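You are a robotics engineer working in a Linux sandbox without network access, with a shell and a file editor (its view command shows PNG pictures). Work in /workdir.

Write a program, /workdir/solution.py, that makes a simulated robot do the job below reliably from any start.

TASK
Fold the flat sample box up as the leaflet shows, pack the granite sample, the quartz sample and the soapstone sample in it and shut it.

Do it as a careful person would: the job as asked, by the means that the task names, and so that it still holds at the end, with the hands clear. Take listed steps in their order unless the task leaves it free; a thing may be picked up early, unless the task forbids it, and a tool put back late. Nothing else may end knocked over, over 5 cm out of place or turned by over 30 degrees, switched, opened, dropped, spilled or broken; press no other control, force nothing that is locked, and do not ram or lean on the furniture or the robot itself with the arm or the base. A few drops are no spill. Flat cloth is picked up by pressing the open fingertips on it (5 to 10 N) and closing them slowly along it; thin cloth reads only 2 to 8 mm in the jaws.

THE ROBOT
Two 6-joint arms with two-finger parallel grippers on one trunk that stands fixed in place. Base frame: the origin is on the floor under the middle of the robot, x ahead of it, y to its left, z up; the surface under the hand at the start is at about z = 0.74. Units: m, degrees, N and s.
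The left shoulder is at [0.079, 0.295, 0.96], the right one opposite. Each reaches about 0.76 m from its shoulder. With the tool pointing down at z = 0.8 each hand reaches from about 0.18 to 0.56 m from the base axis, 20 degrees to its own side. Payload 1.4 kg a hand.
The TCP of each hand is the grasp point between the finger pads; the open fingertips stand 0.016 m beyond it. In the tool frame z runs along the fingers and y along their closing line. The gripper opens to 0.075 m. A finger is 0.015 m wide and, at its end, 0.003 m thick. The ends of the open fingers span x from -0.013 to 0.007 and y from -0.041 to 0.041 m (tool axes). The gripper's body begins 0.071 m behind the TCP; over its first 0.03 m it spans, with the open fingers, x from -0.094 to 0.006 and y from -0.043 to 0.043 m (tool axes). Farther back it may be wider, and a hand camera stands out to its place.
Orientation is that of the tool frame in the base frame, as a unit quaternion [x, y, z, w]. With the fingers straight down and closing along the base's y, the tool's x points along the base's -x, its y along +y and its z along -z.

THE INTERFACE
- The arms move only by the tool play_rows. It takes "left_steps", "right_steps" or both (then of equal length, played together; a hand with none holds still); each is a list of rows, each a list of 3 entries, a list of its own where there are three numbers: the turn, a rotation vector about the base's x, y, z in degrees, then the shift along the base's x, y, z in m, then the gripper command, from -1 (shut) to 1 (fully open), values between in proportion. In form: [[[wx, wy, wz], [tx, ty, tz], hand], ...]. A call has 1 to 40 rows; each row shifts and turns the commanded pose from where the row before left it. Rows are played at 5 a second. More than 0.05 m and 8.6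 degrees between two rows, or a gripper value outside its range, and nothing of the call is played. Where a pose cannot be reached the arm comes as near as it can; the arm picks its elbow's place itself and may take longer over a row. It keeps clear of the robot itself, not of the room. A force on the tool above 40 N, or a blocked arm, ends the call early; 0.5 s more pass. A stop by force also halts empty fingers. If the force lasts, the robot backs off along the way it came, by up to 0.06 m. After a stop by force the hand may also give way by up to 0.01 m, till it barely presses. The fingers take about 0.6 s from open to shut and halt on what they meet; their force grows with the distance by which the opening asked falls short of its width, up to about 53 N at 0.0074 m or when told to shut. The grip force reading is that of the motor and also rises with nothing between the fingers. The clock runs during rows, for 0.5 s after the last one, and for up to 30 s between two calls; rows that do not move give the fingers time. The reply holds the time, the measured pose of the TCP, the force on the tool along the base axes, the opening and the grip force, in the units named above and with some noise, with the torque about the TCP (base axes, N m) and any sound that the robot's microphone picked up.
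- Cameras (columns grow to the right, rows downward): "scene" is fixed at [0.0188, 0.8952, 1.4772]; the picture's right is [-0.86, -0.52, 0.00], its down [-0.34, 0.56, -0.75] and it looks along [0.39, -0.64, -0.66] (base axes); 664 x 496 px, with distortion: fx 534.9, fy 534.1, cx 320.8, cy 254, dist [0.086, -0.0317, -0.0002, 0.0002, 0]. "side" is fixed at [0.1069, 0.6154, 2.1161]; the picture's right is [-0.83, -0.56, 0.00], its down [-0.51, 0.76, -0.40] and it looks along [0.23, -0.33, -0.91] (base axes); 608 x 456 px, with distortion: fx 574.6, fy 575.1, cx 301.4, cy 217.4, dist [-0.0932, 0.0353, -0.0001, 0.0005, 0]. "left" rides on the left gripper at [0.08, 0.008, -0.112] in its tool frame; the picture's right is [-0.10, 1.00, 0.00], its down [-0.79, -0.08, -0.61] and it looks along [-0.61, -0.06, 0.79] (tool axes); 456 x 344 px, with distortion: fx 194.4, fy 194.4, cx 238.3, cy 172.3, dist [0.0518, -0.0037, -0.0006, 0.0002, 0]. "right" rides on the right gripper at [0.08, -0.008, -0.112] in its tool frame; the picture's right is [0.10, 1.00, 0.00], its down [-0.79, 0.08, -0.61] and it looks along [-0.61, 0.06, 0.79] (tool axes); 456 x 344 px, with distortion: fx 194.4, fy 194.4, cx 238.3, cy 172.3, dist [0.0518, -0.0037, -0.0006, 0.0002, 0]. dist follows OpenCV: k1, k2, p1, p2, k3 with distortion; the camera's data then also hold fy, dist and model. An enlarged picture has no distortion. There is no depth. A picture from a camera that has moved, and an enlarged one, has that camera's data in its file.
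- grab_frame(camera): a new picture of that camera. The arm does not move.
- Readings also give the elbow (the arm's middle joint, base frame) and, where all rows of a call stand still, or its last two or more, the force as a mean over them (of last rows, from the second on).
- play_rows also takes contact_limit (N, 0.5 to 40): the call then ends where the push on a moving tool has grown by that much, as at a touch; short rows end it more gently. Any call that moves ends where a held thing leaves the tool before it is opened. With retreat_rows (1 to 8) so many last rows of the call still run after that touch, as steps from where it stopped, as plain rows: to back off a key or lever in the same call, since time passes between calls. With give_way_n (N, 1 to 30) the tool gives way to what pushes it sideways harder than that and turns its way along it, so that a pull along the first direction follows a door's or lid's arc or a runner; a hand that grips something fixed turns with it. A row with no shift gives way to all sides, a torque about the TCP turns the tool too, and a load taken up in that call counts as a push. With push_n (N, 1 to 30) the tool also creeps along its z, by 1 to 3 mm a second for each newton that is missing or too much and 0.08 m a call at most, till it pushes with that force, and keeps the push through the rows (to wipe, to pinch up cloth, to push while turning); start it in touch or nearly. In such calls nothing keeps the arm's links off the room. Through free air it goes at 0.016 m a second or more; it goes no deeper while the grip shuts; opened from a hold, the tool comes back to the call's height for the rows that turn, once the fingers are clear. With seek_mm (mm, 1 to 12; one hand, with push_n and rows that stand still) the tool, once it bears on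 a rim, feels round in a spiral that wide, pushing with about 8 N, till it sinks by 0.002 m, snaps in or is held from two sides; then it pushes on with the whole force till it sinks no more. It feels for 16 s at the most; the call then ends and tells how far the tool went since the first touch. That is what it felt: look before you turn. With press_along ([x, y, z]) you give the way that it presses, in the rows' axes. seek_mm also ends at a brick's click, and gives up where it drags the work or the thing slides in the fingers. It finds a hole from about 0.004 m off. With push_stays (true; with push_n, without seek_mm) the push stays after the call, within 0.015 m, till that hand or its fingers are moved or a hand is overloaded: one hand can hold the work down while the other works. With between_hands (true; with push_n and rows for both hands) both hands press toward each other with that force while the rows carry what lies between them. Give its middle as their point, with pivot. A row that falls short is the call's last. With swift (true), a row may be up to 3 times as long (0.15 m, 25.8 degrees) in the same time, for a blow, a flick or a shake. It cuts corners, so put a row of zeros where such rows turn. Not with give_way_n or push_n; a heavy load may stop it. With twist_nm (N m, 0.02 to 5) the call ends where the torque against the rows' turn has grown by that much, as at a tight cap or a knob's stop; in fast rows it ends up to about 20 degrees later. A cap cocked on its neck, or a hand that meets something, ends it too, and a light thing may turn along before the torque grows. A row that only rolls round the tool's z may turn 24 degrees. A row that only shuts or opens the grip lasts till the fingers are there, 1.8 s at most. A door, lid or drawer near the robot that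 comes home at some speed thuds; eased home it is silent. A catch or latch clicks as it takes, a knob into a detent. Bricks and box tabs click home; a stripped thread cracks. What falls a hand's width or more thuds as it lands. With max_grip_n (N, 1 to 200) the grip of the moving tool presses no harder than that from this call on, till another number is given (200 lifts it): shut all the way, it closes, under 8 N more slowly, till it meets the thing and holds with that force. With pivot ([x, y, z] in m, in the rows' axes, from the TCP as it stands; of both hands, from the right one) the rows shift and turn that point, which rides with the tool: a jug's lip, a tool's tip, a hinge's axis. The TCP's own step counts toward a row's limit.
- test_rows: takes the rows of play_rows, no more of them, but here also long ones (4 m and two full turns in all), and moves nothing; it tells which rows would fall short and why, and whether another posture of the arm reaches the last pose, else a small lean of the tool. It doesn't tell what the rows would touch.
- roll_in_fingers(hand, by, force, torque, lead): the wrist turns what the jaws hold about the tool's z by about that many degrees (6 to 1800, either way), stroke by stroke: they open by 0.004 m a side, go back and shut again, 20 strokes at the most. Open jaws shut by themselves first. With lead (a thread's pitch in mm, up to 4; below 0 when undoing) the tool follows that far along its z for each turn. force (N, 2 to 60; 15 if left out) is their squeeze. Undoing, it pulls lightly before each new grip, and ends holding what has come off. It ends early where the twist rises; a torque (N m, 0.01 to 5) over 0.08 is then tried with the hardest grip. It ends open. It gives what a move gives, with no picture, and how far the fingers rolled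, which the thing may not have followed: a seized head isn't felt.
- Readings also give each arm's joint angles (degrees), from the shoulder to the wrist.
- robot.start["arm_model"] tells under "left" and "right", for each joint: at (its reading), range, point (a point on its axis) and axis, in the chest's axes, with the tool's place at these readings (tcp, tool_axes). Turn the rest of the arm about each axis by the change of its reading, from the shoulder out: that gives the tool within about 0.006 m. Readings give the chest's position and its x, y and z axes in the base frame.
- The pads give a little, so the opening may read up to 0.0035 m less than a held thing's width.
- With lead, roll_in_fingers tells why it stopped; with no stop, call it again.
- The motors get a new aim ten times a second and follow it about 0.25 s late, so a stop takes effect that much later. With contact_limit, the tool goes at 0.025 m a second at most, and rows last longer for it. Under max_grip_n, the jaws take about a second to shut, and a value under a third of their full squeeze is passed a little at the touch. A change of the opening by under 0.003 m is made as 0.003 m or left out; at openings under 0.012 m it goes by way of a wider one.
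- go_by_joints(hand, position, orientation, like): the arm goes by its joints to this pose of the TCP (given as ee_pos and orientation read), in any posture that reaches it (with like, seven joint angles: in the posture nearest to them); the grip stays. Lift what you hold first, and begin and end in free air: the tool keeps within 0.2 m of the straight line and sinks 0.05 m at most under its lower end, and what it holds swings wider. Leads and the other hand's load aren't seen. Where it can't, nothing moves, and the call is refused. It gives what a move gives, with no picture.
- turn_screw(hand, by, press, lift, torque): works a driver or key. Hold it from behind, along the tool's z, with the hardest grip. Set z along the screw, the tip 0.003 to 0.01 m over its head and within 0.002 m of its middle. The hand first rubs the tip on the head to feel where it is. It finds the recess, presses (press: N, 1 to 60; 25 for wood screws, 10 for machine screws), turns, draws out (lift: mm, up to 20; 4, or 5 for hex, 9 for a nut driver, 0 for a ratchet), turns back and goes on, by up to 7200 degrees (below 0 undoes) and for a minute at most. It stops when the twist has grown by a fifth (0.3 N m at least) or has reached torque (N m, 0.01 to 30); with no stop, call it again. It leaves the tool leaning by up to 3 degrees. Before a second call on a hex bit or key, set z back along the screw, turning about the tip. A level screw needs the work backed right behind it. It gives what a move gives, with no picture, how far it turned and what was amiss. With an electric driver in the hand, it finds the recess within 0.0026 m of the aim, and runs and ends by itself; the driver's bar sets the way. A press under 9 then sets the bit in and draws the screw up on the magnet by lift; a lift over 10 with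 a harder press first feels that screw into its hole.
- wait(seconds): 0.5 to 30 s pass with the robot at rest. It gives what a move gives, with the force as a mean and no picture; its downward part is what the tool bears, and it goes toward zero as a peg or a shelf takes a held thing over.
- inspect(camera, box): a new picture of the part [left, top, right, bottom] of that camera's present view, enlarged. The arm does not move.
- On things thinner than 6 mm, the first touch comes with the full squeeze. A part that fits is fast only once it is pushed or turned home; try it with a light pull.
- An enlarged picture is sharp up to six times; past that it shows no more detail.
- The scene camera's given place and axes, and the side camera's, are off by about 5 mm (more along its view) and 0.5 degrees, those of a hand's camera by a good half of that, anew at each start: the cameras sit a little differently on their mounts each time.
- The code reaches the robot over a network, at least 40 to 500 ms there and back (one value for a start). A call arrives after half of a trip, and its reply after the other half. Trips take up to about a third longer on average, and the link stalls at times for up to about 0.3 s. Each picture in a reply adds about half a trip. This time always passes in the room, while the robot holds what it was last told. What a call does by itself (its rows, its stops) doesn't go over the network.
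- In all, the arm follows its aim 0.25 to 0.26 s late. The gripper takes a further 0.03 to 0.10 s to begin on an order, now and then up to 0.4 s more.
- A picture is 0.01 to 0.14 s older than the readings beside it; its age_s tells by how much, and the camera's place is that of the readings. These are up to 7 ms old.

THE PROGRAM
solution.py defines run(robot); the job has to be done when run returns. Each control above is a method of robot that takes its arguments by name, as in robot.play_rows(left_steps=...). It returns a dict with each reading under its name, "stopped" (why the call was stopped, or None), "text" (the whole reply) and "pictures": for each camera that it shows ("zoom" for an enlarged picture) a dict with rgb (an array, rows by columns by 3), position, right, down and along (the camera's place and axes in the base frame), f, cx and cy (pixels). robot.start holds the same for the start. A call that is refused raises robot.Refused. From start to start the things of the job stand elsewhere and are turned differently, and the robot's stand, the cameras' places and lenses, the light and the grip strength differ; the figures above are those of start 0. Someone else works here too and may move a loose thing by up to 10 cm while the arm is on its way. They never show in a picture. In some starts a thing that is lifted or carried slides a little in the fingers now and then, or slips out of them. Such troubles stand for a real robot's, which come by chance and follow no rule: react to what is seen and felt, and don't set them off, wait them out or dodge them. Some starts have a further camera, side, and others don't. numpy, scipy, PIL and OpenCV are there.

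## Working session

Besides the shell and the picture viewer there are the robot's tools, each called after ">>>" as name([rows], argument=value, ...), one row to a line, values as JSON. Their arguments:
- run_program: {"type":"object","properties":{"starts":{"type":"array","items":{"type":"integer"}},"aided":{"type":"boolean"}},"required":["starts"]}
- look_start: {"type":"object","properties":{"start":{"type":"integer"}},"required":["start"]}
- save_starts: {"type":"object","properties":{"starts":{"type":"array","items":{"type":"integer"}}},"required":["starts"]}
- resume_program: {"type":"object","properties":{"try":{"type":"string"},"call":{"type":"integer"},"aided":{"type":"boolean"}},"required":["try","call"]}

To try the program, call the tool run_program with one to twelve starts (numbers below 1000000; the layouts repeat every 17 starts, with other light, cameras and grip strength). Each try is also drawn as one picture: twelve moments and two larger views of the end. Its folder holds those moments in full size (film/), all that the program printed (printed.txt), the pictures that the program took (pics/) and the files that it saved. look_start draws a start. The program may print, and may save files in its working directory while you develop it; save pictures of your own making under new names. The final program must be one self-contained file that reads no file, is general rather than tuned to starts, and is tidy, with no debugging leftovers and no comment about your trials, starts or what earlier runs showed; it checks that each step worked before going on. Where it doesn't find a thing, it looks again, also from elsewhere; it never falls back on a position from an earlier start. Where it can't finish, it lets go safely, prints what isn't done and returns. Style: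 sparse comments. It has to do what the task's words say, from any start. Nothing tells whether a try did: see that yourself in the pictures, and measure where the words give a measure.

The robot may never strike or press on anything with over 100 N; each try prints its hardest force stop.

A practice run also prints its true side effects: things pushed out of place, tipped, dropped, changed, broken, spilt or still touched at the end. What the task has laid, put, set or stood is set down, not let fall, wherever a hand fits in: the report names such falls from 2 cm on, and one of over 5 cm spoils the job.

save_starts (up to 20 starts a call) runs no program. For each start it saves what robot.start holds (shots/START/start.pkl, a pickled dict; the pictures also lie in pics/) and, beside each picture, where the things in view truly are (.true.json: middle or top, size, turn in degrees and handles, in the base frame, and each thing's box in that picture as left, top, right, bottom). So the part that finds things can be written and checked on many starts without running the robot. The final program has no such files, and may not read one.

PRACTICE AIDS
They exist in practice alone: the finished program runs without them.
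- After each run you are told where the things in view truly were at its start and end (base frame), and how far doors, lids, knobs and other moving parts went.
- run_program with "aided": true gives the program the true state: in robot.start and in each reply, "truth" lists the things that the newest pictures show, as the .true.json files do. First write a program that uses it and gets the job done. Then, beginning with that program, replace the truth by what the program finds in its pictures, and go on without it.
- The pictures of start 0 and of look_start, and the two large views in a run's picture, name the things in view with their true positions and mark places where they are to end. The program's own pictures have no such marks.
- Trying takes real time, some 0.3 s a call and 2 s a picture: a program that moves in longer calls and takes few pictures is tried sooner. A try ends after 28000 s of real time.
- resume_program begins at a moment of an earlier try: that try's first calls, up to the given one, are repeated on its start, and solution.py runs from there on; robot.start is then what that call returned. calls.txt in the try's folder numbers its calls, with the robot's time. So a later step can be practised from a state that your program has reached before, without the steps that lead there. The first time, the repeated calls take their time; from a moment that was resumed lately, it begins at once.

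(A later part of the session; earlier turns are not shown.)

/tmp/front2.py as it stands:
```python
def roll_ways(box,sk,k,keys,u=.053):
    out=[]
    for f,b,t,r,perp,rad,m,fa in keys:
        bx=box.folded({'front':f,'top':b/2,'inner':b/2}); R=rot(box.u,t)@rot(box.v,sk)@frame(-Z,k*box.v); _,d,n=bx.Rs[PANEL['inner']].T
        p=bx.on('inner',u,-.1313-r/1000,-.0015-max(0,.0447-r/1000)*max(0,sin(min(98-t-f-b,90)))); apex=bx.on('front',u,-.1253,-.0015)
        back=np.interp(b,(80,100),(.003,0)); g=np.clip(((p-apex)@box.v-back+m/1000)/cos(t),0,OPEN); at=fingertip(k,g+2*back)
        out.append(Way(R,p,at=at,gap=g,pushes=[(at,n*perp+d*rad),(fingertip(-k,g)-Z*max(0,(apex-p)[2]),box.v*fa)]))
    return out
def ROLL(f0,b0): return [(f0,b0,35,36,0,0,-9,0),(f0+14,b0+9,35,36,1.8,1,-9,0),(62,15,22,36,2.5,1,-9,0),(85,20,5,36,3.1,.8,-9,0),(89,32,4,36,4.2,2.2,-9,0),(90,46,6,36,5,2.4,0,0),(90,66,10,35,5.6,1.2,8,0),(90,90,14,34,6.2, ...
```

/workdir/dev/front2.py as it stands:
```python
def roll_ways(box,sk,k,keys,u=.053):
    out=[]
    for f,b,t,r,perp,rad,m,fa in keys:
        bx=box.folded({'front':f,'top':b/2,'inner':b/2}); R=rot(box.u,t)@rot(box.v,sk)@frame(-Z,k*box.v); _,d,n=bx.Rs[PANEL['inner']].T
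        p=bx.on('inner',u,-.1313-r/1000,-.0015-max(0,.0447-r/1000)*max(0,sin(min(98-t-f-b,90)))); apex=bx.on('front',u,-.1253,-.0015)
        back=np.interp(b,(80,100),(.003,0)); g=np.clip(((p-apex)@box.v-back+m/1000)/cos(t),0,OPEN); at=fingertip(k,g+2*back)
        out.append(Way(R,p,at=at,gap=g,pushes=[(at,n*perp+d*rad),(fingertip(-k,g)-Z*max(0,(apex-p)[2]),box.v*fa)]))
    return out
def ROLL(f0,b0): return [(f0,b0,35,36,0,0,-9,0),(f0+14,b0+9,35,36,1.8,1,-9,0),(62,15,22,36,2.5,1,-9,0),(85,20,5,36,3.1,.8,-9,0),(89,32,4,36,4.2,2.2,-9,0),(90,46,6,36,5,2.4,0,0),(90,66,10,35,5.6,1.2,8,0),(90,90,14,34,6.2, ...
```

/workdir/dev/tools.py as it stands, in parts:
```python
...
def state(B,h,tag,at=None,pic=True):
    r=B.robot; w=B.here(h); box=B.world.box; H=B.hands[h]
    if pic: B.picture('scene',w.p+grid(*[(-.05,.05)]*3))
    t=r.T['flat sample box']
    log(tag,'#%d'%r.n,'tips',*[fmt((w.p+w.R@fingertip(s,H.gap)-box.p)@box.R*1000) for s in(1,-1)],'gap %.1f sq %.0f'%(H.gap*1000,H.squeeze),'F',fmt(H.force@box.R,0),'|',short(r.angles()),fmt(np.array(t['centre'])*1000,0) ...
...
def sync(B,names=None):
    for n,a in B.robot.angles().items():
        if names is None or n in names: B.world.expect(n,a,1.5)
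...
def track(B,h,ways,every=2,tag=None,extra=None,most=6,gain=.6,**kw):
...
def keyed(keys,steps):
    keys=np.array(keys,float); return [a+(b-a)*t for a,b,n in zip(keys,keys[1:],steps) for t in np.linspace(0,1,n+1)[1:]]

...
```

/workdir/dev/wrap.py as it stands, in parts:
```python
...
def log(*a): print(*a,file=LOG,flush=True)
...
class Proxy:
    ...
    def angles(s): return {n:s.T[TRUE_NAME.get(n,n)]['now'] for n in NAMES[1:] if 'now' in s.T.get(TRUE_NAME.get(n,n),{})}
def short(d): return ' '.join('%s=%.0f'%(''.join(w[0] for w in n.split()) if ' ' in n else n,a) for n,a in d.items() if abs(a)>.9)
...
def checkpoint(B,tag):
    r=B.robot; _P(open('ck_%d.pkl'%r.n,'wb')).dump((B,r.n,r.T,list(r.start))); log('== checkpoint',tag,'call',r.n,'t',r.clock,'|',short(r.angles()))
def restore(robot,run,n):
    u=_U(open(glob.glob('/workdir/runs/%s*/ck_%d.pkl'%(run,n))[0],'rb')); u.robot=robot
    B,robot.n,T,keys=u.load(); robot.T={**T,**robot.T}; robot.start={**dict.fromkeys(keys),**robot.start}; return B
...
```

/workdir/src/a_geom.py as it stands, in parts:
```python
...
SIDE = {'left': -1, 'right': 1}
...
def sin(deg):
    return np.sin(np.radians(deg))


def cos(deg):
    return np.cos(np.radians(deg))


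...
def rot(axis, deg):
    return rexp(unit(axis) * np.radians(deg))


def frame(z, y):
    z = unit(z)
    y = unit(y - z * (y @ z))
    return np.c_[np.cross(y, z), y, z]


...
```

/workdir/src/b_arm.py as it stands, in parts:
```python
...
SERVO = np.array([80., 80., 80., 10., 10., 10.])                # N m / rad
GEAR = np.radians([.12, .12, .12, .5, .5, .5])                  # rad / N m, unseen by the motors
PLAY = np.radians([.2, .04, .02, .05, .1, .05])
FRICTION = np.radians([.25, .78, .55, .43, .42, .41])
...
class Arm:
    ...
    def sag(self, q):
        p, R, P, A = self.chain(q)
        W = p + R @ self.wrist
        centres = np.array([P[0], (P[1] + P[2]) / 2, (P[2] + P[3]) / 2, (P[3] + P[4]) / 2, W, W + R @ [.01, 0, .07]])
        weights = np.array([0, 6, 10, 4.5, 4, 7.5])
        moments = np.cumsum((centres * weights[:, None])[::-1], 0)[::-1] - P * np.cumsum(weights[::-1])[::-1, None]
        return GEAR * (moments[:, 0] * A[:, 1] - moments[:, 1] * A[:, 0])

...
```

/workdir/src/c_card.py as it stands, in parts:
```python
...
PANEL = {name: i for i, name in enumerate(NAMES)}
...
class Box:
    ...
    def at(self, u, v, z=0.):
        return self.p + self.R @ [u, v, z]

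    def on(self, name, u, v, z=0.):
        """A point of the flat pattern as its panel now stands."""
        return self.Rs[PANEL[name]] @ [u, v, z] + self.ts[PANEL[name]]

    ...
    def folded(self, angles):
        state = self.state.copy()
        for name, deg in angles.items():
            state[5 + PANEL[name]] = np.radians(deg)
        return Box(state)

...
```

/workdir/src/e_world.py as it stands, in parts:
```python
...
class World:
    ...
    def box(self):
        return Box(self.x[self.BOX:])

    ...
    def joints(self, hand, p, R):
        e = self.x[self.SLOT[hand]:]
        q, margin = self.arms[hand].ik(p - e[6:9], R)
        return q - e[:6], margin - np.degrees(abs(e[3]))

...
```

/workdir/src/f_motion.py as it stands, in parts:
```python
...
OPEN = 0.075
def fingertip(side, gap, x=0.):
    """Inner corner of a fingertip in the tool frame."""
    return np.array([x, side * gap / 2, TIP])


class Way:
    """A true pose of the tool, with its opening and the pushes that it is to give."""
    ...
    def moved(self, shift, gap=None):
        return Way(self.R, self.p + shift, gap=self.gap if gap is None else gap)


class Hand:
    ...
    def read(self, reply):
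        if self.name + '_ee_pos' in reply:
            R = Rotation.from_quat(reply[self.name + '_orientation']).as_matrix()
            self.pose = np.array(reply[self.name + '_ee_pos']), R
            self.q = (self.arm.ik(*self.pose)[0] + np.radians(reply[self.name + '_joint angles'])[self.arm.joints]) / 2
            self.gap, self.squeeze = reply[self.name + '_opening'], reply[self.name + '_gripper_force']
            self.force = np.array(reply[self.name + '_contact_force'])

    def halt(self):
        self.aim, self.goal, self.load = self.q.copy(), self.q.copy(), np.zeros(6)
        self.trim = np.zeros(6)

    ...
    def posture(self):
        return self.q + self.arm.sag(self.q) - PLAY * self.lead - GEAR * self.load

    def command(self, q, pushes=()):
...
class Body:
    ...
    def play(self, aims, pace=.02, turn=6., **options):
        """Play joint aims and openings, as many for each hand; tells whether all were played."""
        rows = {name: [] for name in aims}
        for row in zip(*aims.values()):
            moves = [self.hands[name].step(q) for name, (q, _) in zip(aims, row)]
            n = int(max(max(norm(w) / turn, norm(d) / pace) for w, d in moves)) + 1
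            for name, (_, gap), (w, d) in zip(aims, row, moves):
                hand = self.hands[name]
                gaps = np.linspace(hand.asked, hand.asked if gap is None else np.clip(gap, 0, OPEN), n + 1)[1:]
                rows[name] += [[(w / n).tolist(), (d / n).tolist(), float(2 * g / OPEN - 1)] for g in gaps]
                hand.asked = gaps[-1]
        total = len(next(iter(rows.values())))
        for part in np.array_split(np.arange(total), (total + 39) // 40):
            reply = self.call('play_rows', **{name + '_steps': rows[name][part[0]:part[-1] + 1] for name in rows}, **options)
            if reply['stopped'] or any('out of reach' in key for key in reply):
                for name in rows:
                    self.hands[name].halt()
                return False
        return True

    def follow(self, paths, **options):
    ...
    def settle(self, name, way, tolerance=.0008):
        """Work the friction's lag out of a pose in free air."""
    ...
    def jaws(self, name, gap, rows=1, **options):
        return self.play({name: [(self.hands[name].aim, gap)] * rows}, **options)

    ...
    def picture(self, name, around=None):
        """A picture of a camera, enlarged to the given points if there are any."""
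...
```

View /workdir/runs/037_start5/film.png

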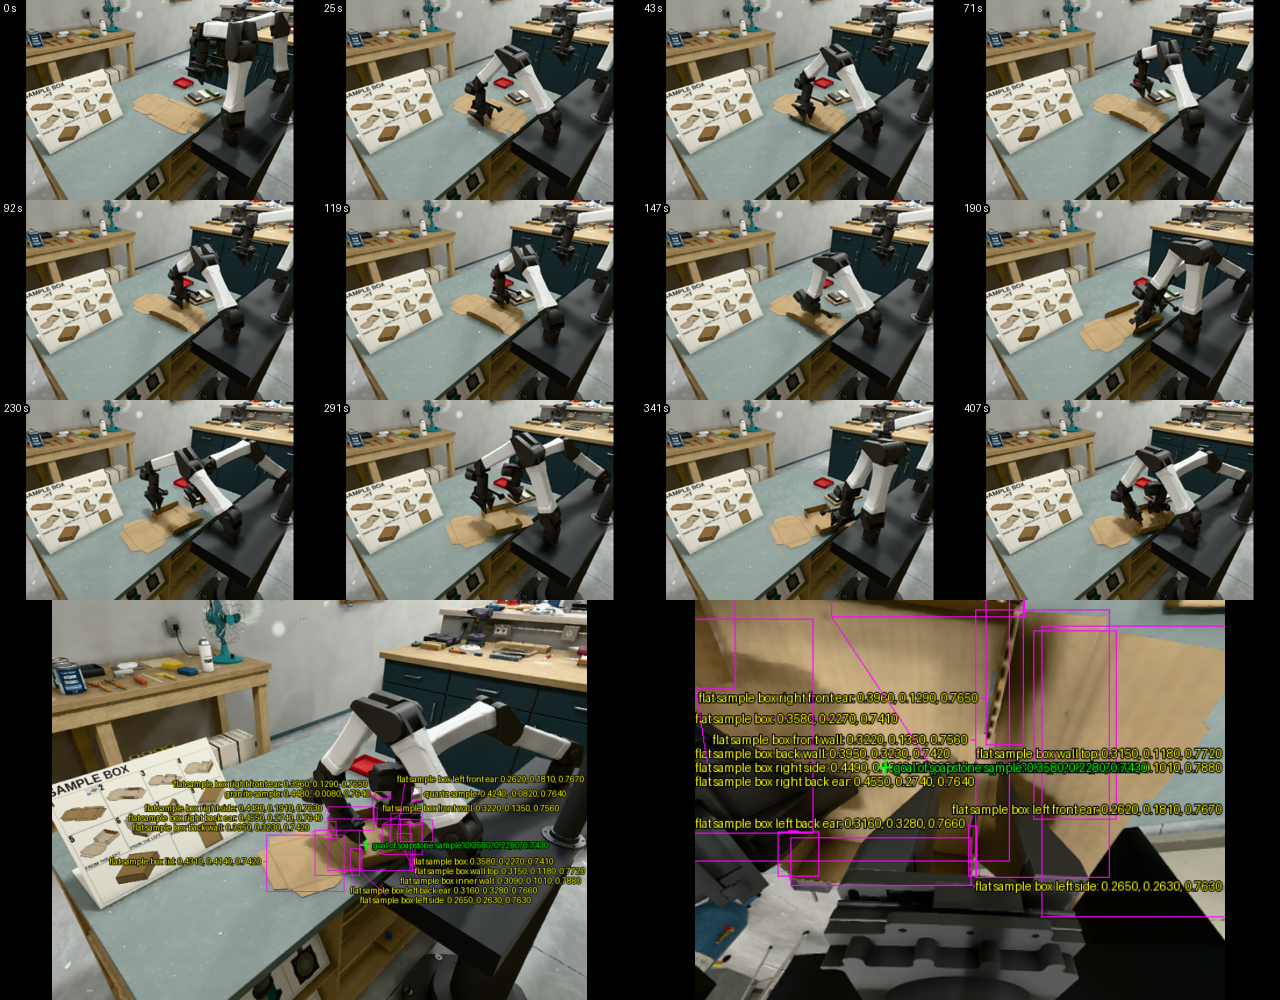

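```bash
cd /workdir; cat dev/front.py dev/front2.py - <<'EOF' | ./mk.sh
def ROLL(f0,b0): return [(f0,b0,35,28,0,0,-9,0),(f0+14,b0+2,35,28,1.8,1,-9,0),(62,10,22,28,2.5,1,-9,0),(87,12,7,28,3.1,.8,-9,0),(90,28,6,28,5,2.2,-9,0),(90,46,8,28,6,2.4,0,0),(90,66,12,28,6.8,1.2,8,0),(90,90,16,28,7.5,-1,8,0),(90,112,10,28,8,-1,1,2),(90,135,5,28,8.5,0,-1,7),(90,170,3,28,9,0,-1,8.5)]
def run(robot):
    robot=Proxy(robot); B=restore(robot,'035',202); W=B.world; sync(B); h='right'; t=(0,-1); box=W.box; f0=box.angle['front']; b0=box.angle['top']+box.angle['inner']
    K=ROLL(f0,b0); u=.0; w=roll_ways(box,*t,K[:1],u)[0]; B.settle(h,w.moved(-box.v*.012),.001); B.settle(h,w.moved(-box.v*.003),.001); e=None
    log([round(W.joints(h,w.p,w.R)[1]) for w in roll_ways(box,*t,K,u)])
    for i,n in enumerate((4,4,6,4,4,4,4,4,4,4)):
        e=track(B,h,roll_ways(box,*t,keyed(K[i:i+2],[n]),u),2,'%d/%d'%K[i+1][:2],extra=e,most=3,gain=.5,pace=.008)
        if i in(2,4,6,7,8,9): state(B,h,'')
    checkpoint(B,'rolled')
EOF
```

```text
(no output)
```

>>> resume_program(try="035_start5", call=202, aided=true)

```text
start 5: the program ran to its end; ended at 414 s after 35 calls; force stops 0; side effects: sample box is still touched; sample box roll is still touched; sample box inner is still touched; picture: runs/038_start5/film.png
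truly, at the start (base frame, m): flat sample box middle [0.427, 0.203, 0.741], turned -82.0 degrees; granite sample middle [0.448, -0.008, 0.764], turned -106.0 degrees; flat sample box inside top [0.429, 0.203, 0.743], turned -82.0 degrees; quartz sample middle [0.424, -0.082, 0.764], turned -111.0 degrees; soapstone sample middle [0.4, -0.157, 0.764], turned -107.0 degrees; stone sample board middle [0.424, -0.082, 0.747], turned -108.0 degrees; flat sample box wall top middle [0.3, 0.186, 0.741], turned to -0.0 degrees (shut 90.0, open 0.0); flat sample box inner wall middle [0.276, 0.182, 0.741], turned to 0.0 degrees (shut 90.0, open 0.0); flat sample box front wall middle [0.325, 0.189, 0.741], turned to -0.0 degrees (shut 90.0, open 0.0); flat sample box right front ear middle [0.339, 0.072, 0.741], turned to -0.0 degrees (shut 90.0, open 0.0); flat sample box right side middle [0.443, 0.086, 0.741], turned to 0.0 degrees (shut 90.0, open 0.0); flat sample box left front ear middle [0.307, 0.306, 0.741], turned to -0.0 degrees (shut 90.0, open 0.0); flat sample box left side middle [0.411, 0.32, 0.741], turned to 0.0 degrees (shut 90.0, open 0.0); flat sample box back wall middle [0.53, 0.217, 0.741], turned to -0.0 degrees (shut 90.0, open 0.0); flat sample box right back ear middle [0.545, 0.1, 0.741], turned to 0.0 degrees (shut 90.0, open 0.0); flat sample box left back ear middle [0.513, 0.334, 0.741], turned to 0.0 degrees (shut 90.0, open 0.0)
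truly, at the end (base frame, m): flat sample box middle [0.358, 0.227, 0.741], turned -21.0 degrees; granite sample middle [0.448, -0.008, 0.764], turned -106.0 degrees; flat sample box inside top [0.359, 0.228, 0.743], turned -21.0 degrees; quartz sample middle [0.424, -0.082, 0.764], turned -111.0 degrees; soapstone sample middle [0.4, -0.157, 0.764], turned -107.0 degrees; flat sample box wall top middle [0.33, 0.155, 0.785], turned to 80.6 degrees (shut 90.0, open 0.0); flat sample box inner wall middle [0.339, 0.177, 0.787], turned to 5.5 degrees (shut 90.0, open 0.0); flat sample box front wall middle [0.329, 0.151, 0.763], turned to 91.1 degrees (shut 90.0, open 0.0); flat sample box left back ear middle [0.319, 0.327, 0.764], turned to 88.0 degrees (shut 90.0, open 0.0); flat sample box back wall middle [0.395, 0.323, 0.742], turned to 0.0 degrees (shut 90.0, open 0.0); flat sample box left front ear middle [0.266, 0.185, 0.764], turned to 102.7 degrees (shut 90.0, open 0.0); flat sample box left side middle [0.267, 0.262, 0.763], turned to 87.8 degrees (shut 90.0, open 0.0); flat sample box right front ear middle [0.398, 0.134, 0.764], turned to 102.7 degrees (shut 90.0, open 0.0); flat sample box right back ear middle [0.455, 0.275, 0.764], turned to 86.6 degrees (shut 90.0, open 0.0); flat sample box right side middle [0.449, 0.192, 0.763], turned to 87.9 degrees (shut 90.0, open 0.0); flat sample box lid middle [0.431, 0.414, 0.742], turned to -0.0 degrees (shut 90.0, open 0.0)
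truly, parts that move: flat sample box wall top turns from 90 (shut) to 0 (open) degrees: -0 at the start, -0 to 80.6 on the way, 80.6 at the end; flat sample box inner wall turns from 90 (shut) to 0 (open) degrees: 0 at the start, 0 to 13.5 on the way, 5.5 at the end; flat sample box front wall turns from 90 (shut) to 0 (open) degrees: -0 at the start, -0 to 92.1 on the way, 91.1 at the end; flat sample box right front ear turns from 90 (shut) to 0 (open) degrees: -0 at the start, -0 to 122.9 on the way, 102.7 at the end; flat sample box right side turns from 90 (shut) to 0 (open) degrees: 0 at the start, 0 to 87.9 on the way, 87.9 at the end; flat sample box left front ear turns from 90 (shut) to 0 (open) degrees: -0 at the start, -0 to 105.9 on the way, 102.7 at the end; flat sample box left side turns from 90 (shut) to 0 (open) degrees: 0 at the start, 0 to 87.8 on the way, 87.8 at the end; flat sample box back wall turns from 90 (shut) to 0 (open) degrees: -0 at the start, -0 to -0 on the way, 0 at the end
```

```bash
cd /workdir; cat > lg <<'EOF'
#!/bin/bash
sed 's/np.float64//g' $(ls -d /workdir/runs/* | tail -1)/log.txt | cut -c1-${1:-230}
EOF
chmod +x lg; ./lg
```

```text
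[20, 20, 20, 13, 8, 12, 17, 21, 14, 8, 7]
41/4 0 miss [-0.4 2.1 0.7] gap 0.0/0.0 sq 43 extra [0.0 0.0 0.0] front=33 top=1 inner=1
41/4 2 miss [-0.7 -7.5 -6.0] gap 0.0/0.0 sq 42 extra [0.1 0.4 -0.4] front=47 top=4 inner=3
62/10 0 miss [-0.4 -1.6 -1.6] gap 0.0/0.0 sq 42 extra [-0.1 -0.3 -0.2] front=53 top=4 inner=4
62/10 2 miss [-0.1 -0.2 0.1] gap 0.0/0.0 sq 42 extra [-0.1 -0.3 -0.3] front=62 top=6 inner=5
87/12 0 miss [-0.3 0.6 1.4] gap 0.0/0.0 sq 42 extra [-0.1 -0.4 -0.2] front=71 top=6 inner=5
87/12 2 miss [-0.2 0.4 0.8] gap 0.0/0.0 sq 42 extra [-0.2 -0.5 0.0] front=79 top=6 inner=5
87/12 4 miss [0.6 -0.7 -0.0] gap 0.0/0.0 sq 42 extra [-0.2 -0.5 0.1] front=88 top=6 inner=5
 #218 tips [-0.6 -82.9 78.8] [-0.6 -82.9 78.8] gap 0.0 sq 42 F [0 -12 -2] | front=88 top=6 inner=5 left=82 lfe=92 lbe=88 right=86 rfe=93 rbe=87 [358 227 741] -21.0 0
90/28 0 miss [0.3 -0.7 -0.4] gap 0.0/0.0 sq 42 extra [-0.2 -0.5 0.2] front=91 top=7 inner=6
90/28 2 miss [0.5 4.2 2.7] gap 1.8/2.8 sq 0 extra [-0.1 -0.6 0.1] front=91 top=10 inner=8
90/46 0 miss [1.3 6.7 2.6] gap 11.1/11.6 sq 0 extra [-0.1 -0.4 0.3] front=91 top=12 inner=10
90/46 2 miss [2.0 10.6 2.9] gap 19.4/20.1 sq 0 extra [-0.0 0.0 0.3] front=91 top=13 inner=10
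 #223 tips [-2.0 -93.3 65.6] [-2.0 -74.0 67.6] gap 19.4 sq 0 F [-0 -8 4] | front=91 top=12 inner=10 left=82 lfe=97 lbe=88 right=86 rfe=108 rbe=87 [358 227 741] -21.0 0
90/66 0 miss [1.4 11.8 0.0] gap 28.3/28.1 sq 0 extra [0.2 0.7 0.2] front=92 top=17 inner=12
90/66 2 miss [1.3 5.2 3.1] gap 35.9/35.5 sq 0 extra [0.4 1.7 -0.4] front=92 top=43 inner=12
90/90 0 miss [2.1 3.7 3.8] gap 38.7/38.5 sq 0 extra [0.5 1.9 -0.3] front=92 top=59 inner=12
90/90 2 miss [2.2 5.4 -1.9] gap 41.5/41.9 sq 0 extra [0.6 2.0 -0.0] front=92 top=60 inner=13
 #228 tips [-2.2 -96.3 41.5] [-2.1 -56.1 51.9] gap 41.5 sq 0 F [-1 2 6] | front=92 top=60 inner=13 left=82 lfe=104 lbe=88 right=85 rfe=122 rbe=87 [358 227 741] -21.0 0
90/112 0 miss [1.3 5.9 -5.2] gap 38.4/39.4 sq 0 extra [0.9 2.7 -0.8] front=92 top=64 inner=13
90/112 2 miss [0.4 4.8 -9.5] gap 34.2/34.5 sq 0 extra [0.8 2.5 -1.5] front=92 top=69 inner=14
 #231 tips [-0.5 -88.7 43.3] [-0.4 -54.9 48.9] gap 34.2 sq 0 F [-2 -7 11] | front=92 top=69 inner=14 left=84 lfe=105 lbe=88 right=85 rfe=111 rbe=87 [358 227 741] -21.0 0
90/135 0 miss [0.3 3.2 -12.6] gap 30.8/31.2 sq 0 extra [0.7 2.1 -2.0] front=91 top=72 inner=14
90/135 2 miss [0.6 0.4 -15.8] gap 26.7/27.0 sq 0 extra [0.6 1.8 -2.4] front=91 top=75 inner=13
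 #234 tips [-0.6 -82.3 42.2] [-0.6 -55.7 44.7] gap 26.7 sq 0 F [-0 -12 12] | front=91 top=76 inner=13 left=86 lfe=106 lbe=88 right=86 rfe=108 rbe=87 [358 227 741] -21.0 0
90/170 0 miss [-0.5 -3.4 -20.3] gap 22.4/20.6 sq 7 extra [0.6 1.4 -2.6] front=91 top=78 inner=11
90/170 2 miss [-1.1 -4.1 -24.4] gap 13.7/12.8 sq 2 extra [0.5 1.1 -2.8] front=91 top=81 inner=6
 #237 tips [1.1 -78.4 42.0] [1.1 -64.7 43.0] gap 13.7 sq 2 F [-2 -7 9] | front=91 top=81 inner=6 left=88 lfe=103 lbe=88 right=88 rfe=103 rbe=87 [358 227 741] -21.0 0
== checkpoint rolled call 237 t 414.1 | front=91 top=81 inner=6 left=88 lfe=103 lbe=88 right=88 rfe=103 rbe=87
```

```bash
cd /workdir; python3 - <<'EOF'
import re
s=open('src/f_motion.py').read()
s=s.replace("""        return self.q + self.arm.sag(self.q) - PLAY * self.lead - GEAR * self.load
""","""        lag = self.goal - self.q
        load = self.load + SERVO * (lag - np.clip(lag, -FRICTION / 2, FRICTION / 2))
        return self.q + self.arm.sag(self.q) - PLAY * self.lead - GEAR * load
""")
open('src/f_motion.py','w').write(s)
EOF
cat > dev/front2.py <<'EOF'
def roll_ways(box,sk,k,keys,u=0):
    out=[]
    for f,a,b,t,r,perp,rad,m,fa in keys:
        bx=box.folded({'front':f,'top':a,'inner':b}); R=rot(box.u,t)@rot(box.v,sk)@frame(-Z,k*box.v); _,d,n=bx.Rs[PANEL['inner']].T
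        p=bx.on('inner',u,-.1313-r/1000,-.0015-max(0,.0417-r/1000)*max(0,sin(min(98-t-f-a-b,90)))); apex=bx.on('front',u,-.1253,-.0015)
        back=np.interp(a+b,(80,100),(.003,0)); g=np.clip(((p-apex)@box.v-back+m/1000)/cos(t),0,OPEN); at=fingertip(k,g+2*back)
        out.append(Way(R,p,at=at,gap=g,pushes=[(at,n*perp+d*rad),(fingertip(-k,g)-Z*max(0,(apex-p)[2]),box.v*fa)]))
    return out
EOF
cat dev/front.py dev/front2.py - <<'EOF' | ./mk.sh
WATCH=('front','top','inner','left front ear','right front ear')
def ROLL(f0): return [(f0,1,1,35,31,0,0,-9,0),(f0+14,3,3,35,31,1.8,.5,-9,0),(62,6,5,22,31,2.4,.5,-9,0),(87,7,6,7,31,2.8,.5,-9,0),(90,16,12,6,31,6,.8,-9,0),(90,34,12,8,31,6.2,1,0,0),(90,56,12,12,31,6,.5,8,0),(90,78,13,14,32,7,-.5,8,0),(90,86,26,10,32,9,0,3,1.5),(90,88,48,5,32,8,0,0,5),(90,90,68,3,32,8,0,-1,9),(90,90,90,3,32,9,0,-2,10)]
def run(robot):
    robot=Proxy(robot); B=restore(robot,'035',202); W=B.world; sync(B); h='right'; t=(0,-1); box=W.box; f0=box.angle['front']
    K=ROLL(f0); w=roll_ways(box,*t,K[:1])[0]; B.settle(h,w.moved(-box.v*.012),.001); B.settle(h,w.moved(-box.v*.003),.001); e=None
    for i,n in enumerate((4,4,6,4,4,4,4,4,4,4,4)):
        e=track(B,h,roll_ways(box,*t,keyed(K[i:i+2],[n])),2,'%d/%d/%d'%K[i+1][:3],extra=e,most=3,gain=.5,pace=.008)
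        if i in(4,6,7,8,9,10): state(B,h,'')
    B.jaws(h,0); state(B,h,'squeezed'); checkpoint(B,'rolled')
EOF
```

```text
(no output)
```

>>> resume_program(try="035_start5", call=202, aided=true)

```text
start 5: the program ran to its end; ended at 422 s after 39 calls; force stops 0; side effects: sample box is still touched; sample box front is still touched; sample box inner is still touched; picture: runs/039_start5/film.png
truly, at the start (base frame, m): flat sample box middle [0.427, 0.203, 0.741], turned -82.0 degrees; granite sample middle [0.448, -0.008, 0.764], turned -106.0 degrees; flat sample box inside top [0.429, 0.203, 0.743], turned -82.0 degrees; quartz sample middle [0.424, -0.082, 0.764], turned -111.0 degrees; soapstone sample middle [0.4, -0.157, 0.764], turned -107.0 degrees; stone sample board middle [0.424, -0.082, 0.747], turned -108.0 degrees; flat sample box wall top middle [0.3, 0.186, 0.741], turned to -0.0 degrees (shut 90.0, open 0.0); flat sample box inner wall middle [0.276, 0.182, 0.741], turned to 0.0 degrees (shut 90.0, open 0.0); flat sample box front wall middle [0.325, 0.189, 0.741], turned to -0.0 degrees (shut 90.0, open 0.0); flat sample box right front ear middle [0.339, 0.072, 0.741], turned to -0.0 degrees (shut 90.0, open 0.0); flat sample box right side middle [0.443, 0.086, 0.741], turned to 0.0 degrees (shut 90.0, open 0.0); flat sample box left front ear middle [0.307, 0.306, 0.741], turned to -0.0 degrees (shut 90.0, open 0.0); flat sample box left side middle [0.411, 0.32, 0.741], turned to 0.0 degrees (shut 90.0, open 0.0); flat sample box back wall middle [0.53, 0.217, 0.741], turned to -0.0 degrees (shut 90.0, open 0.0); flat sample box right back ear middle [0.545, 0.1, 0.741], turned to 0.0 degrees (shut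 90.0, open 0.0); flat sample box left back ear middle [0.513, 0.334, 0.741], turned to 0.0 degrees (shut 90.0, open 0.0)
truly, at the end (base frame, m): flat sample box middle [0.359, 0.227, 0.742], turned -21.0 degrees; granite sample middle [0.448, -0.008, 0.764], turned -106.0 degrees; flat sample box inside top [0.359, 0.228, 0.743], turned -21.0 degrees; quartz sample middle [0.424, -0.082, 0.764], turned -111.0 degrees; soapstone sample middle [0.4, -0.157, 0.764], turned -107.0 degrees; flat sample box wall top middle [0.33, 0.153, 0.785], turned to 86.5 degrees (shut 90.0, open 0.0); flat sample box inner wall middle [0.334, 0.162, 0.766], turned to 76.6 degrees (shut 90.0, open 0.0); flat sample box front wall middle [0.329, 0.15, 0.764], turned to 88.4 degrees (shut 90.0, open 0.0); flat sample box left back ear middle [0.319, 0.327, 0.763], turned to 88.0 degrees (shut 90.0, open 0.0); flat sample box left front ear middle [0.266, 0.179, 0.764], turned to 89.5 degrees (shut 90.0, open 0.0); flat sample box right front ear middle [0.395, 0.129, 0.764], turned to 89.5 degrees (shut 90.0, open 0.0); flat sample box back wall middle [0.396, 0.323, 0.741], turned to 0.2 degrees (shut 90.0, open 0.0); flat sample box left side middle [0.268, 0.262, 0.764], turned to 89.3 degrees (shut 90.0, open 0.0); flat sample box right back ear middle [0.455, 0.276, 0.763], turned to 86.6 degrees (shut 90.0, open 0.0); flat sample box right side middle [0.449, 0.192, 0.764], turned to 90.0 degrees (shut 90.0, open 0.0); flat sample box lid middle [0.431, 0.415, 0.741], turned to -0.0 degrees (shut 90.0, open 0.0)
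truly, parts that move: flat sample box wall top turns from 90 (shut) to 0 (open) degrees: -0 at the start, -0 to 97.7 on the way, 86.5 at the end; flat sample box inner wall turns from 90 (shut) to 0 (open) degrees: 0 at the start, 0 to 76.6 on the way, 76.6 at the end; flat sample box front wall turns from 90 (shut) to 0 (open) degrees: -0 at the start, -0 to 91.6 on the way, 88.4 at the end; flat sample box right front ear turns from 90 (shut) to 0 (open) degrees: -0 at the start, -0 to 113.8 on the way, 89.5 at the end; flat sample box right side turns from 90 (shut) to 0 (open) degrees: 0 at the start, 0 to 90.8 on the way, 90 at the end; flat sample box left front ear turns from 90 (shut) to 0 (open) degrees: -0 at the start, -0 to 99.7 on the way, 89.5 at the end; flat sample box left side turns from 90 (shut) to 0 (open) degrees: 0 at the start, 0 to 91.2 on the way, 89.3 at the end; flat sample box back wall turns from 90 (shut) to 0 (open) degrees: -0 at the start, -0 to 0.2 on the way, 0.2 at the end
```

```bash
cd /workdir; ./lg | tail -28
```

```text
87/7/6 2 miss [1.0 1.0 1.6] gap 0.0/0.0 sq 42 extra [-0.7 -0.2 -0.7] front=79 top=6 inner=5 lfe=92 rfe=93
87/7/6 4 miss [2.0 -1.6 0.9] gap 0.0/0.0 sq 42 extra [-0.6 -0.2 -0.5] front=88 top=6 inner=5 lfe=92 rfe=93
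90/16/12 0 miss [1.9 -2.4 1.8] gap 0.0/0.0 sq 42 extra [-0.5 -0.4 -0.3] front=91 top=10 inner=8 lfe=92 rfe=94
90/16/12 2 miss [1.7 -1.7 1.8] gap 3.6/4.4 sq 0 extra [-0.4 -0.6 0.0] front=91 top=14 inner=12 lfe=97 rfe=106
90/34/12 0 miss [2.7 -0.9 1.6] gap 13.5/14.1 sq 0 extra [-0.4 -0.8 0.3] front=92 top=20 inner=13 lfe=98 rfe=110
90/34/12 2 miss [2.3 -0.8 -0.8] gap 23.1/23.3 sq 0 extra [-0.2 -1.0 0.5] front=92 top=25 inner=14 lfe=99 rfe=112
 #222 tips [-2.3 -82.0 70.0] [-2.4 -59.2 73.3] gap 23.1 sq 0 F [-0 4 4] | front=92 top=25 inner=14 left=82 lfe=99 lbe=88 right=86 rfe=112 rbe=87 [358 227 741] -21.0 0
90/56/12 0 miss [1.3 -3.5 -1.8] gap 32.2/32.4 sq 0 extra [-0.0 -1.0 0.4] front=92 top=37 inner=14 lfe=100 rfe=114
90/56/12 2 miss [2.0 -3.8 -2.2] gap 41.3/40.5 sq 1 extra [0.1 -1.1 0.3] front=92 top=47 inner=13 lfe=98 rfe=111
90/78/13 0 miss [2.0 -1.2 -2.3] gap 44.6/43.8 sq 1 extra [0.2 -1.3 0.2] front=91 top=59 inner=13 lfe=100 rfe=104
90/78/13 2 miss [2.6 0.0 -2.3] gap 47.8/47.4 sq 1 extra [0.4 -1.2 -0.2] front=90 top=72 inner=13 lfe=100 rfe=97
 #227 tips [-2.7 -91.2 37.8] [-2.6 -44.8 49.6] gap 47.8 sq 1 F [-1 -0 6] | front=90 top=72 inner=13 left=86 lfe=100 lbe=88 right=86 rfe=97 rbe=87 [358 227 741] -21.0 0
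90/86/26 0 miss [2.2 3.3 3.1] gap 45.2/45.6 sq 1 extra [0.7 -1.0 -0.6] front=86 top=95 inner=15 lfe=93 rfe=92
90/86/26 2 miss [1.6 5.5 6.1] gap 41.6/41.3 sq 2 extra [0.8 -0.9 -0.4] front=87 top=93 inner=36 lfe=92 rfe=91
 #230 tips [-1.7 -91.7 22.2] [-1.6 -50.6 28.7] gap 41.6 sq 2 F [-2 -3 7] | front=88 top=92 inner=46 left=91 lfe=91 lbe=88 right=91 rfe=91 rbe=87 [358 227 741] -21.0 0
90/88/48 0 miss [0.4 8.3 8.2] gap 36.1/36.7 sq 2 extra [0.9 -0.8 0.2] front=88 top=92 inner=54 lfe=90 rfe=90
90/88/48 2 miss [0.3 5.5 5.1] gap 30.4/30.9 sq 2 extra [0.8 -0.6 1.1] front=88 top=97 inner=48 lfe=90 rfe=90
 #233 tips [-0.3 -88.3 16.0] [-0.2 -58.0 18.1] gap 30.4 sq 2 F [-2 -5 3] | front=88 top=97 inner=48 left=90 lfe=90 lbe=88 right=90 rfe=90 rbe=87 [358 227 741] -21.0 0
90/90/68 0 miss [0.1 1.7 1.0] gap 25.4/25.7 sq 3 extra [0.7 -0.4 1.6] front=88 top=97 inner=48 lfe=90 rfe=90
   #235 play_rows STOP stopped in row 2 (right hand): the held thing left the tool; the commanded pose is now the measured one {'stopped in row 2 (right hand)': 'the held thing left the tool; the commanded pose is now the measured
90/90/68 2 miss [0.0 3.1 -0.2] gap 19.2/19.9 sq 5 extra [0.7 -0.4 1.6] front=88 top=98 inner=59 lfe=90 rfe=90
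not ok
 #236 tips [-0.0 -84.7 15.5] [0.0 -65.5 16.2] gap 19.2 sq 5 F [0 0 0] | front=88 top=98 inner=59 left=90 lfe=90 lbe=88 right=90 rfe=90 rbe=87 [358 226 742] -21.0 0
90/90/90 0 miss [1.2 0.7 -1.7] gap 17.3/13.6 sq 33 extra [0.8 -0.1 1.5] front=88 top=94 inner=66 lfe=90 rfe=90
90/90/90 2 miss [1.2 -1.6 -2.6] gap 15.9/7.0 sq 55 extra [0.9 0.0 1.2] front=88 top=88 inner=74 lfe=90 rfe=90
 #239 tips [-1.2 -83.8 15.2] [-1.3 -67.9 16.1] gap 15.9 sq 55 F [-1 5 0] | front=88 top=87 inner=75 left=89 lfe=90 lbe=88 right=90 rfe=90 rbe=87 [359 227 742] -21.0 0
squeezed #241 tips [-1.1 -83.5 15.4] [-1.3 -68.0 16.3] gap 15.6 sq 54 F [-1 4 1] | front=88 top=87 inner=76 left=89 lfe=90 lbe=88 right=90 rfe=90 rbe=87 [359 227 742] -21.0 0
== checkpoint rolled call 241 t 421.6 | front=88 top=87 inner=76 left=89 lfe=90 lbe=88 right=90 rfe=90 rbe=87
```

```bash
cd /workdir; cat dev/front.py dev/front2.py - <<'EOF' | ./mk.sh
def run(robot):
    robot=Proxy(robot); B=restore(robot,'039',241); W=B.world; h='right'; box=W.box; H=B.hands[h]
    def way(t,g,ask,z=16): 
        R=rot(box.u,t)@frame(-Z,-box.v); return Way(R,box.at(0,-.0835,z/1000),at=fingertip(1,g),gap=ask,pushes=[(fingertip(1,g),box.v*4)])
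    for t in (6,9,12,15):
        B.follow({h:[way(t,H.gap,0)]*2}); state(B,h,'tilt %d'%t,pic=False); B.picture('right'); log(short(robot.angles()))
    for i in range(3):
        B.follow({h:[way(2,H.gap,H.gap+.003)]*3}); state(B,h,'open')
        B.follow({h:[way(2,H.gap-.005,0)]*3}); B.follow({h:[way(12,H.gap,0)]*3}); state(B,h,'shut')
    checkpoint(B,'rolled')
EOF
```

```text
(no output)
```

>>> resume_program(try="039_start5", call=241, aided=true)

```text
start 5: the program ran to its end; ended at 442 s after 23 calls; force stops 0; side effects: sample box inner is still touched; picture: runs/040_start5/film.png
truly, at the start (base frame, m): flat sample box middle [0.427, 0.203, 0.741], turned -82.0 degrees; granite sample middle [0.448, -0.008, 0.764], turned -106.0 degrees; flat sample box inside top [0.429, 0.203, 0.743], turned -82.0 degrees; quartz sample middle [0.424, -0.082, 0.764], turned -111.0 degrees; soapstone sample middle [0.4, -0.157, 0.764], turned -107.0 degrees; stone sample board middle [0.424, -0.082, 0.747], turned -108.0 degrees; flat sample box wall top middle [0.3, 0.186, 0.741], turned to -0.0 degrees (shut 90.0, open 0.0); flat sample box inner wall middle [0.276, 0.182, 0.741], turned to 0.0 degrees (shut 90.0, open 0.0); flat sample box front wall middle [0.325, 0.189, 0.741], turned to -0.0 degrees (shut 90.0, open 0.0); flat sample box right front ear middle [0.339, 0.072, 0.741], turned to -0.0 degrees (shut 90.0, open 0.0); flat sample box right side middle [0.443, 0.086, 0.741], turned to 0.0 degrees (shut 90.0, open 0.0); flat sample box left front ear middle [0.307, 0.306, 0.741], turned to -0.0 degrees (shut 90.0, open 0.0); flat sample box left side middle [0.411, 0.32, 0.741], turned to 0.0 degrees (shut 90.0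, open 0.0); flat sample box back wall middle [0.53, 0.217, 0.741], turned to -0.0 degrees (shut 90.0, open 0.0); flat sample box right back ear middle [0.545, 0.1, 0.741], turned to 0.0 degrees (shut 90.0, open 0.0); flat sample box left back ear middle [0.513, 0.334, 0.741], turned to 0.0 degrees (shut 90.0, open 0.0)
truly, at the end (base frame, m): flat sample box middle [0.38, 0.277, 0.742], turned -19.0 degrees; granite sample middle [0.448, -0.008, 0.764], turned -106.0 degrees; flat sample box inside top [0.38, 0.279, 0.743], turned -19.0 degrees; quartz sample middle [0.424, -0.082, 0.764], turned -111.0 degrees; soapstone sample middle [0.4, -0.157, 0.764], turned -107.0 degrees; flat sample box inner wall middle [0.349, 0.19, 0.785], turned to 61.3 degrees (shut 90.0, open 0.0); flat sample box wall top middle [0.342, 0.171, 0.775], turned to 55.6 degrees (shut 90.0, open 0.0); flat sample box front wall middle [0.347, 0.185, 0.756], turned to 43.3 degrees (shut 90.0, open 0.0); flat sample box left front ear middle [0.285, 0.225, 0.766], turned to 85.9 degrees (shut 90.0, open 0.0); flat sample box left side middle [0.286, 0.31, 0.763], turned to 82.5 degrees (shut 90.0, open 0.0); flat sample box right front ear middle [0.42, 0.179, 0.765], turned to 88.3 degrees (shut 90.0, open 0.0); flat sample box left back ear middle [0.335, 0.377, 0.766], turned to 87.9 degrees (shut 90.0, open 0.0); flat sample box right side middle [0.472, 0.245, 0.763], turned to 86.4 degrees (shut 90.0, open 0.0); flat sample box back wall middle [0.414, 0.374, 0.742], turned to -0.0 degrees (shut 90.0, open 0.0); flat sample box right back ear middle [0.475, 0.328, 0.764], turned to 86.4 degrees (shut 90.0, open 0.0); flat sample box lid middle [0.446, 0.467, 0.741], turned to 0.0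 degrees (shut 90.0, open 0.0)
truly, parts that move: flat sample box wall top turns from 90 (shut) to 0 (open) degrees: -0 at the start, -0 to 97.7 on the way, 55.6 at the end; flat sample box inner wall turns from 90 (shut) to 0 (open) degrees: 0 at the start, 0 to 106.7 on the way, 61.3 at the end; flat sample box front wall turns from 90 (shut) to 0 (open) degrees: -0 at the start, -0 to 91.6 on the way, 43.3 at the end; flat sample box right front ear turns from 90 (shut) to 0 (open) degrees: -0 at the start, -0 to 113.8 on the way, 88.3 at the end; flat sample box right side turns from 90 (shut) to 0 (open) degrees: 0 at the start, 0 to 90.8 on the way, 86.4 at the end; flat sample box left front ear turns from 90 (shut) to 0 (open) degrees: -0 at the start, -0 to 99.7 on the way, 85.9 at the end; flat sample box left side turns from 90 (shut) to 0 (open) degrees: 0 at the start, 0 to 91.2 on the way, 82.5 at the end; flat sample box back wall turns from 90 (shut) to 0 (open) degrees: -0 at the start, -1.1 to 0.2 on the way, -0 at the end
```

```bash
cd /workdir; ./lg | tail -28
```

```text
tilt 6 #242 tips [-1.7 -82.7 14.4] [-1.8 -69.7 15.7] gap 13.1 sq 47 F [0 7 1] | front=89 top=76 inner=93 left=89 lfe=90 lbe=88 right=90 rfe=90 rbe=87 [360 230 741] -21.0 0
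front=89 top=76 inner=93 left=89 lfe=90 lbe=88 right=90 rfe=90 rbe=87
tilt 9 #244 tips [-0.8 -82.7 14.5] [-0.9 -71.2 16.2] gap 11.6 sq 39 F [0 6 -1] | front=89 top=71 inner=103 left=89 lfe=90 lbe=88 right=89 rfe=90 rbe=87 [360 230 742] -21.0 1
front=89 top=71 inner=103 left=89 lfe=90 lbe=88 right=89 rfe=90 rbe=87
tilt 12 #246 tips [-0.9 -83.4 14.8] [-1.0 -71.8 17.2] gap 11.8 sq 40 F [-1 7 -0] | front=89 top=69 inner=105 back=-1 left=89 lfe=90 lbe=88 right=89 rfe=90 rbe=87 [359 230 745] -20.0 3
front=89 top=69 inner=105 back=-1 left=89 lfe=90 lbe=88 right=89 rfe=90 rbe=87
tilt 15 #248 tips [-0.3 -83.7 15.0] [-0.3 -71.8 18.0] gap 12.3 sq 44 F [-0 4 0] | front=89 top=66 inner=107 back=-1 left=89 lfe=90 lbe=88 right=89 rfe=90 rbe=87 [359 229 746] -20.0 3
front=89 top=66 inner=107 back=-1 left=89 lfe=90 lbe=88 right=89 rfe=90 rbe=87
open #251 tips [0.7 -48.9 34.1] [0.4 -34.2 36.8] gap 15.0 sq 0 F [0 -8 -0] | front=90 top=70 inner=106 left=89 lfe=90 lbe=88 right=89 rfe=90 rbe=86 [372 260 741] -21.0 0
shut #254 tips [1.0 -47.5 35.0] [0.8 -38.9 38.1] gap 9.1 sq 55 F [-0 7 1] | front=89 top=61 inner=105 back=-1 left=89 lfe=90 lbe=88 right=89 rfe=90 rbe=86 [372 263 745] -20.0 3
open #256 tips [3.3 -44.4 38.8] [3.0 -31.6 41.5] gap 13.1 sq 4 F [1 -9 0] | front=75 top=55 inner=69 left=89 lfe=88 lbe=88 right=89 rfe=88 rbe=86 [377 273 742] -19.0 0
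shut #259 tips [2.4 -41.3 41.6] [2.4 -41.3 41.6] gap 0.0 sq 41 F [-0 5 0] | front=49 top=54 inner=61 left=84 lfe=85 lbe=88 right=86 rfe=88 rbe=86 [378 275 742] -20.0 0
open #261 tips [2.6 -43.6 39.8] [2.5 -41.7 40.2] gap 2.0 sq 0 F [0 -8 2] | front=45 top=55 inner=61 left=82 lfe=87 lbe=88 right=86 rfe=88 rbe=86 [380 277 742] -19.0 0
shut #264 tips [2.7 -42.3 39.6] [2.7 -42.3 39.6] gap 0.0 sq 42 F [1 7 1] | front=43 top=56 inner=61 left=82 lfe=86 lbe=88 right=86 rfe=88 rbe=86 [380 277 742] -19.0 0
== checkpoint rolled call 264 t 442.1 | front=43 top=56 inner=61 left=82 lfe=86 lbe=88 right=86 rfe=88 rbe=86
```

```bash
cd /workdir; python3 - <<'EOF'
s=open('src/f_motion.py').read()
s=s.replace("""                for name in rows:
                    self.hands[name].halt()
                return False""","""                for name in SIDE if reply['stopped'] else rows:
                    self.hands[name].halt()
                return False""")
open('src/f_motion.py','w').write(s)
EOF
cat dev/front.py dev/front2.py - <<'EOF' | ./mk.sh
def run(robot):
    robot=Proxy(robot); B=restore(robot,'039',241); W=B.world; h='right'; box=W.box; H=B.hands[h]; B.hands['left'].halt()
    def way(t,g,ask,z=15): 
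        R=rot(box.u,t)@frame(-Z,-box.v); return Way(R,box.at(0,-.0835,z/1000),at=fingertip(1,g),gap=ask,pushes=[(fingertip(1,g),-Z*5)])
    for t in (8,4,0,-3,6,0,-3):
        B.follow({h:[way(t,H.gap,0)]*2}); state(B,h,'tilt %d'%t)
    checkpoint(B,'rolled')
EOF
```

```text
(no output)
```

>>> resume_program(try="039_start5", call=241, aided=true)

```text
start 5: the program crashed; ended at 427 s after 6 calls; force stops 0; side effects: sample box is still touched; sample box front is still touched; sample box inner is still touched; picture: runs/041_start5/film.png
truly, at the start (base frame, m): flat sample box middle [0.427, 0.203, 0.741], turned -82.0 degrees; granite sample middle [0.448, -0.008, 0.764], turned -106.0 degrees; flat sample box inside top [0.429, 0.203, 0.743], turned -82.0 degrees; quartz sample middle [0.424, -0.082, 0.764], turned -111.0 degrees; soapstone sample middle [0.4, -0.157, 0.764], turned -107.0 degrees; stone sample board middle [0.424, -0.082, 0.747], turned -108.0 degrees; flat sample box wall top middle [0.3, 0.186, 0.741], turned to -0.0 degrees (shut 90.0, open 0.0); flat sample box inner wall middle [0.276, 0.182, 0.741], turned to 0.0 degrees (shut 90.0, open 0.0); flat sample box front wall middle [0.325, 0.189, 0.741], turned to -0.0 degrees (shut 90.0, open 0.0); flat sample box right front ear middle [0.339, 0.072, 0.741], turned to -0.0 degrees (shut 90.0, open 0.0); flat sample box right side middle [0.443, 0.086, 0.741], turned to 0.0 degrees (shut 90.0, open 0.0); flat sample box left front ear middle [0.307, 0.306, 0.741], turned to -0.0 degrees (shut 90.0, open 0.0); flat sample box left side middle [0.411, 0.32, 0.741], turned to 0.0 degrees (shut 90.0, open 0.0); flat sample box back wall middle [0.53,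 0.217, 0.741], turned to -0.0 degrees (shut 90.0, open 0.0); flat sample box right back ear middle [0.545, 0.1, 0.741], turned to 0.0 degrees (shut 90.0, open 0.0); flat sample box left back ear middle [0.513, 0.334, 0.741], turned to 0.0 degrees (shut 90.0, open 0.0)
truly, at the end (base frame, m): flat sample box middle [0.359, 0.227, 0.741], turned -21.0 degrees; granite sample middle [0.448, -0.008, 0.764], turned -106.0 degrees; flat sample box inside top [0.359, 0.229, 0.743], turned -21.0 degrees; quartz sample middle [0.424, -0.082, 0.764], turned -111.0 degrees; soapstone sample middle [0.4, -0.157, 0.764], turned -107.0 degrees; flat sample box wall top middle [0.331, 0.154, 0.786], turned to 70.3 degrees (shut 90.0, open 0.0); flat sample box inner wall middle [0.333, 0.16, 0.766], turned to 101.3 degrees (shut 90.0, open 0.0); flat sample box front wall middle [0.33, 0.151, 0.763], turned to 90.6 degrees (shut 90.0, open 0.0); flat sample box left back ear middle [0.319, 0.327, 0.764], turned to 88.0 degrees (shut 90.0, open 0.0); flat sample box left front ear middle [0.265, 0.18, 0.764], turned to 91.4 degrees (shut 90.0, open 0.0); flat sample box back wall middle [0.396, 0.323, 0.741], turned to 0.0 degrees (shut 90.0, open 0.0); flat sample box left side middle [0.268, 0.262, 0.763], turned to 88.0 degrees (shut 90.0, open 0.0); flat sample box right back ear middle [0.455, 0.275, 0.764], turned to 86.6 degrees (shut 90.0, open 0.0); flat sample box right side middle [0.449, 0.192, 0.763], turned to 88.2 degrees (shut 90.0, open 0.0); flat sample box lid middle [0.431, 0.415, 0.741], turned to -0.0 degrees (shut 90.0, open 0.0); flat sample box left lid wing middle [0.331, 0.456, 0.742], turned to 0.1 degrees (shut 90.0, open 0.0)
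truly, parts that move: flat sample box wall top turns from 90 (shut) to 0 (open) degrees: -0 at the start, -0 to 86.6 on the way, 70.3 at the end; flat sample box inner wall turns from 90 (shut) to 0 (open) degrees: 0 at the start, 0 to 101.3 on the way, 101.3 at the end; flat sample box front wall turns from 90 (shut) to 0 (open) degrees: -0 at the start, -0 to 90.6 on the way, 90.6 at the end; flat sample box right front ear turns from 90 (shut) to 0 (open) degrees: -0 at the start, -0 to -0 on the way, -0 at the end; flat sample box right side turns from 90 (shut) to 0 (open) degrees: 0 at the start, 0 to 90 on the way, 88.2 at the end; flat sample box left front ear turns from 90 (shut) to 0 (open) degrees: -0 at the start, -0 to 91.4 on the way, 91.4 at the end; flat sample box left side turns from 90 (shut) to 0 (open) degrees: 0 at the start, 0 to 89.3 on the way, 88 at the end; flat sample box back wall turns from 90 (shut) to 0 (open) degrees: -0 at the start, -0 to 0.2 on the way, 0 at the end
Traceback (most recent call last):
  File "solution.py", line 1068, in run
    B.follow({h:[way(t,H.gap,0)]*2}); state(B,h,'tilt %d'%t)
    ~~~~~~~~^^^^^^^^^^^^^^^^^^^^^^^^
  File "solution.py", line 711, in follow
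    raise Trouble('the %s hand cannot reach its work' % name)
<run_path>.Trouble: the right hand cannot reach its work
```

```bash
cd /workdir; ./lg | tail -28
```

```text
tilt 8 #243 tips [-1.2 -81.3 18.3] [-1.3 -69.1 20.0] gap 12.3 sq 44 F [-1 5 6] | front=89 top=74 inner=96 left=89 lfe=90 lbe=88 right=90 rfe=90 rbe=87 [359 227 741] -21.0 0
tilt 4 #245 tips [-0.5 -82.2 17.8] [-0.5 -70.0 18.8] gap 12.2 sq 43 F [-2 -8 5] | front=89 top=74 inner=97 left=89 lfe=90 lbe=88 right=90 rfe=90 rbe=87 [359 227 741] -21.0 0
tilt 0 #247 tips [0.1 -82.1 18.0] [0.1 -70.1 18.1] gap 12.0 sq 41 F [-1 -13 6] | front=91 top=70 inner=101 left=88 lfe=91 lbe=88 right=88 rfe=90 rbe=87 [359 227 741] -21.0 0
```

```bash
cd /workdir; cat dev/front.py dev/front2.py - <<'EOF' | ./mk.sh
def run(robot):
    robot=Proxy(robot); B=restore(robot,'039',241); W=B.world; h='right'; box=W.box; H=B.hands[h]; B.hands['left'].halt()
    def way(t,g,ask,z=15,F=0): 
        R=rot(box.u,t)@frame(-Z,-box.v); return Way(R,box.at(0,-.0835,z/1000),at=fingertip(1,g),gap=ask,pushes=[(fingertip(1,g),-Z*F)])
    B.follow({h:[way(8,H.gap,0,F=4)]*2}); state(B,h,'tilt')
    for i in range(3):
        B.follow({h:[way(5,H.gap+.003,H.gap+.005)]*2}); state(B,h,'open',pic=False)
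        B.settle(h,way(1,H.gap-.003,H.asked,7),.001); state(B,h,'low')
        B.follow({h:[way(1,.011,0,7)]*2}); B.jaws(h,0,rows=5); state(B,h,'shut')
        B.follow({h:[way(5,.010,0,7,3)]*3});  state(B,h,'tilt')
    checkpoint(B,'rolled')
EOF
```

```text
(no output)
```

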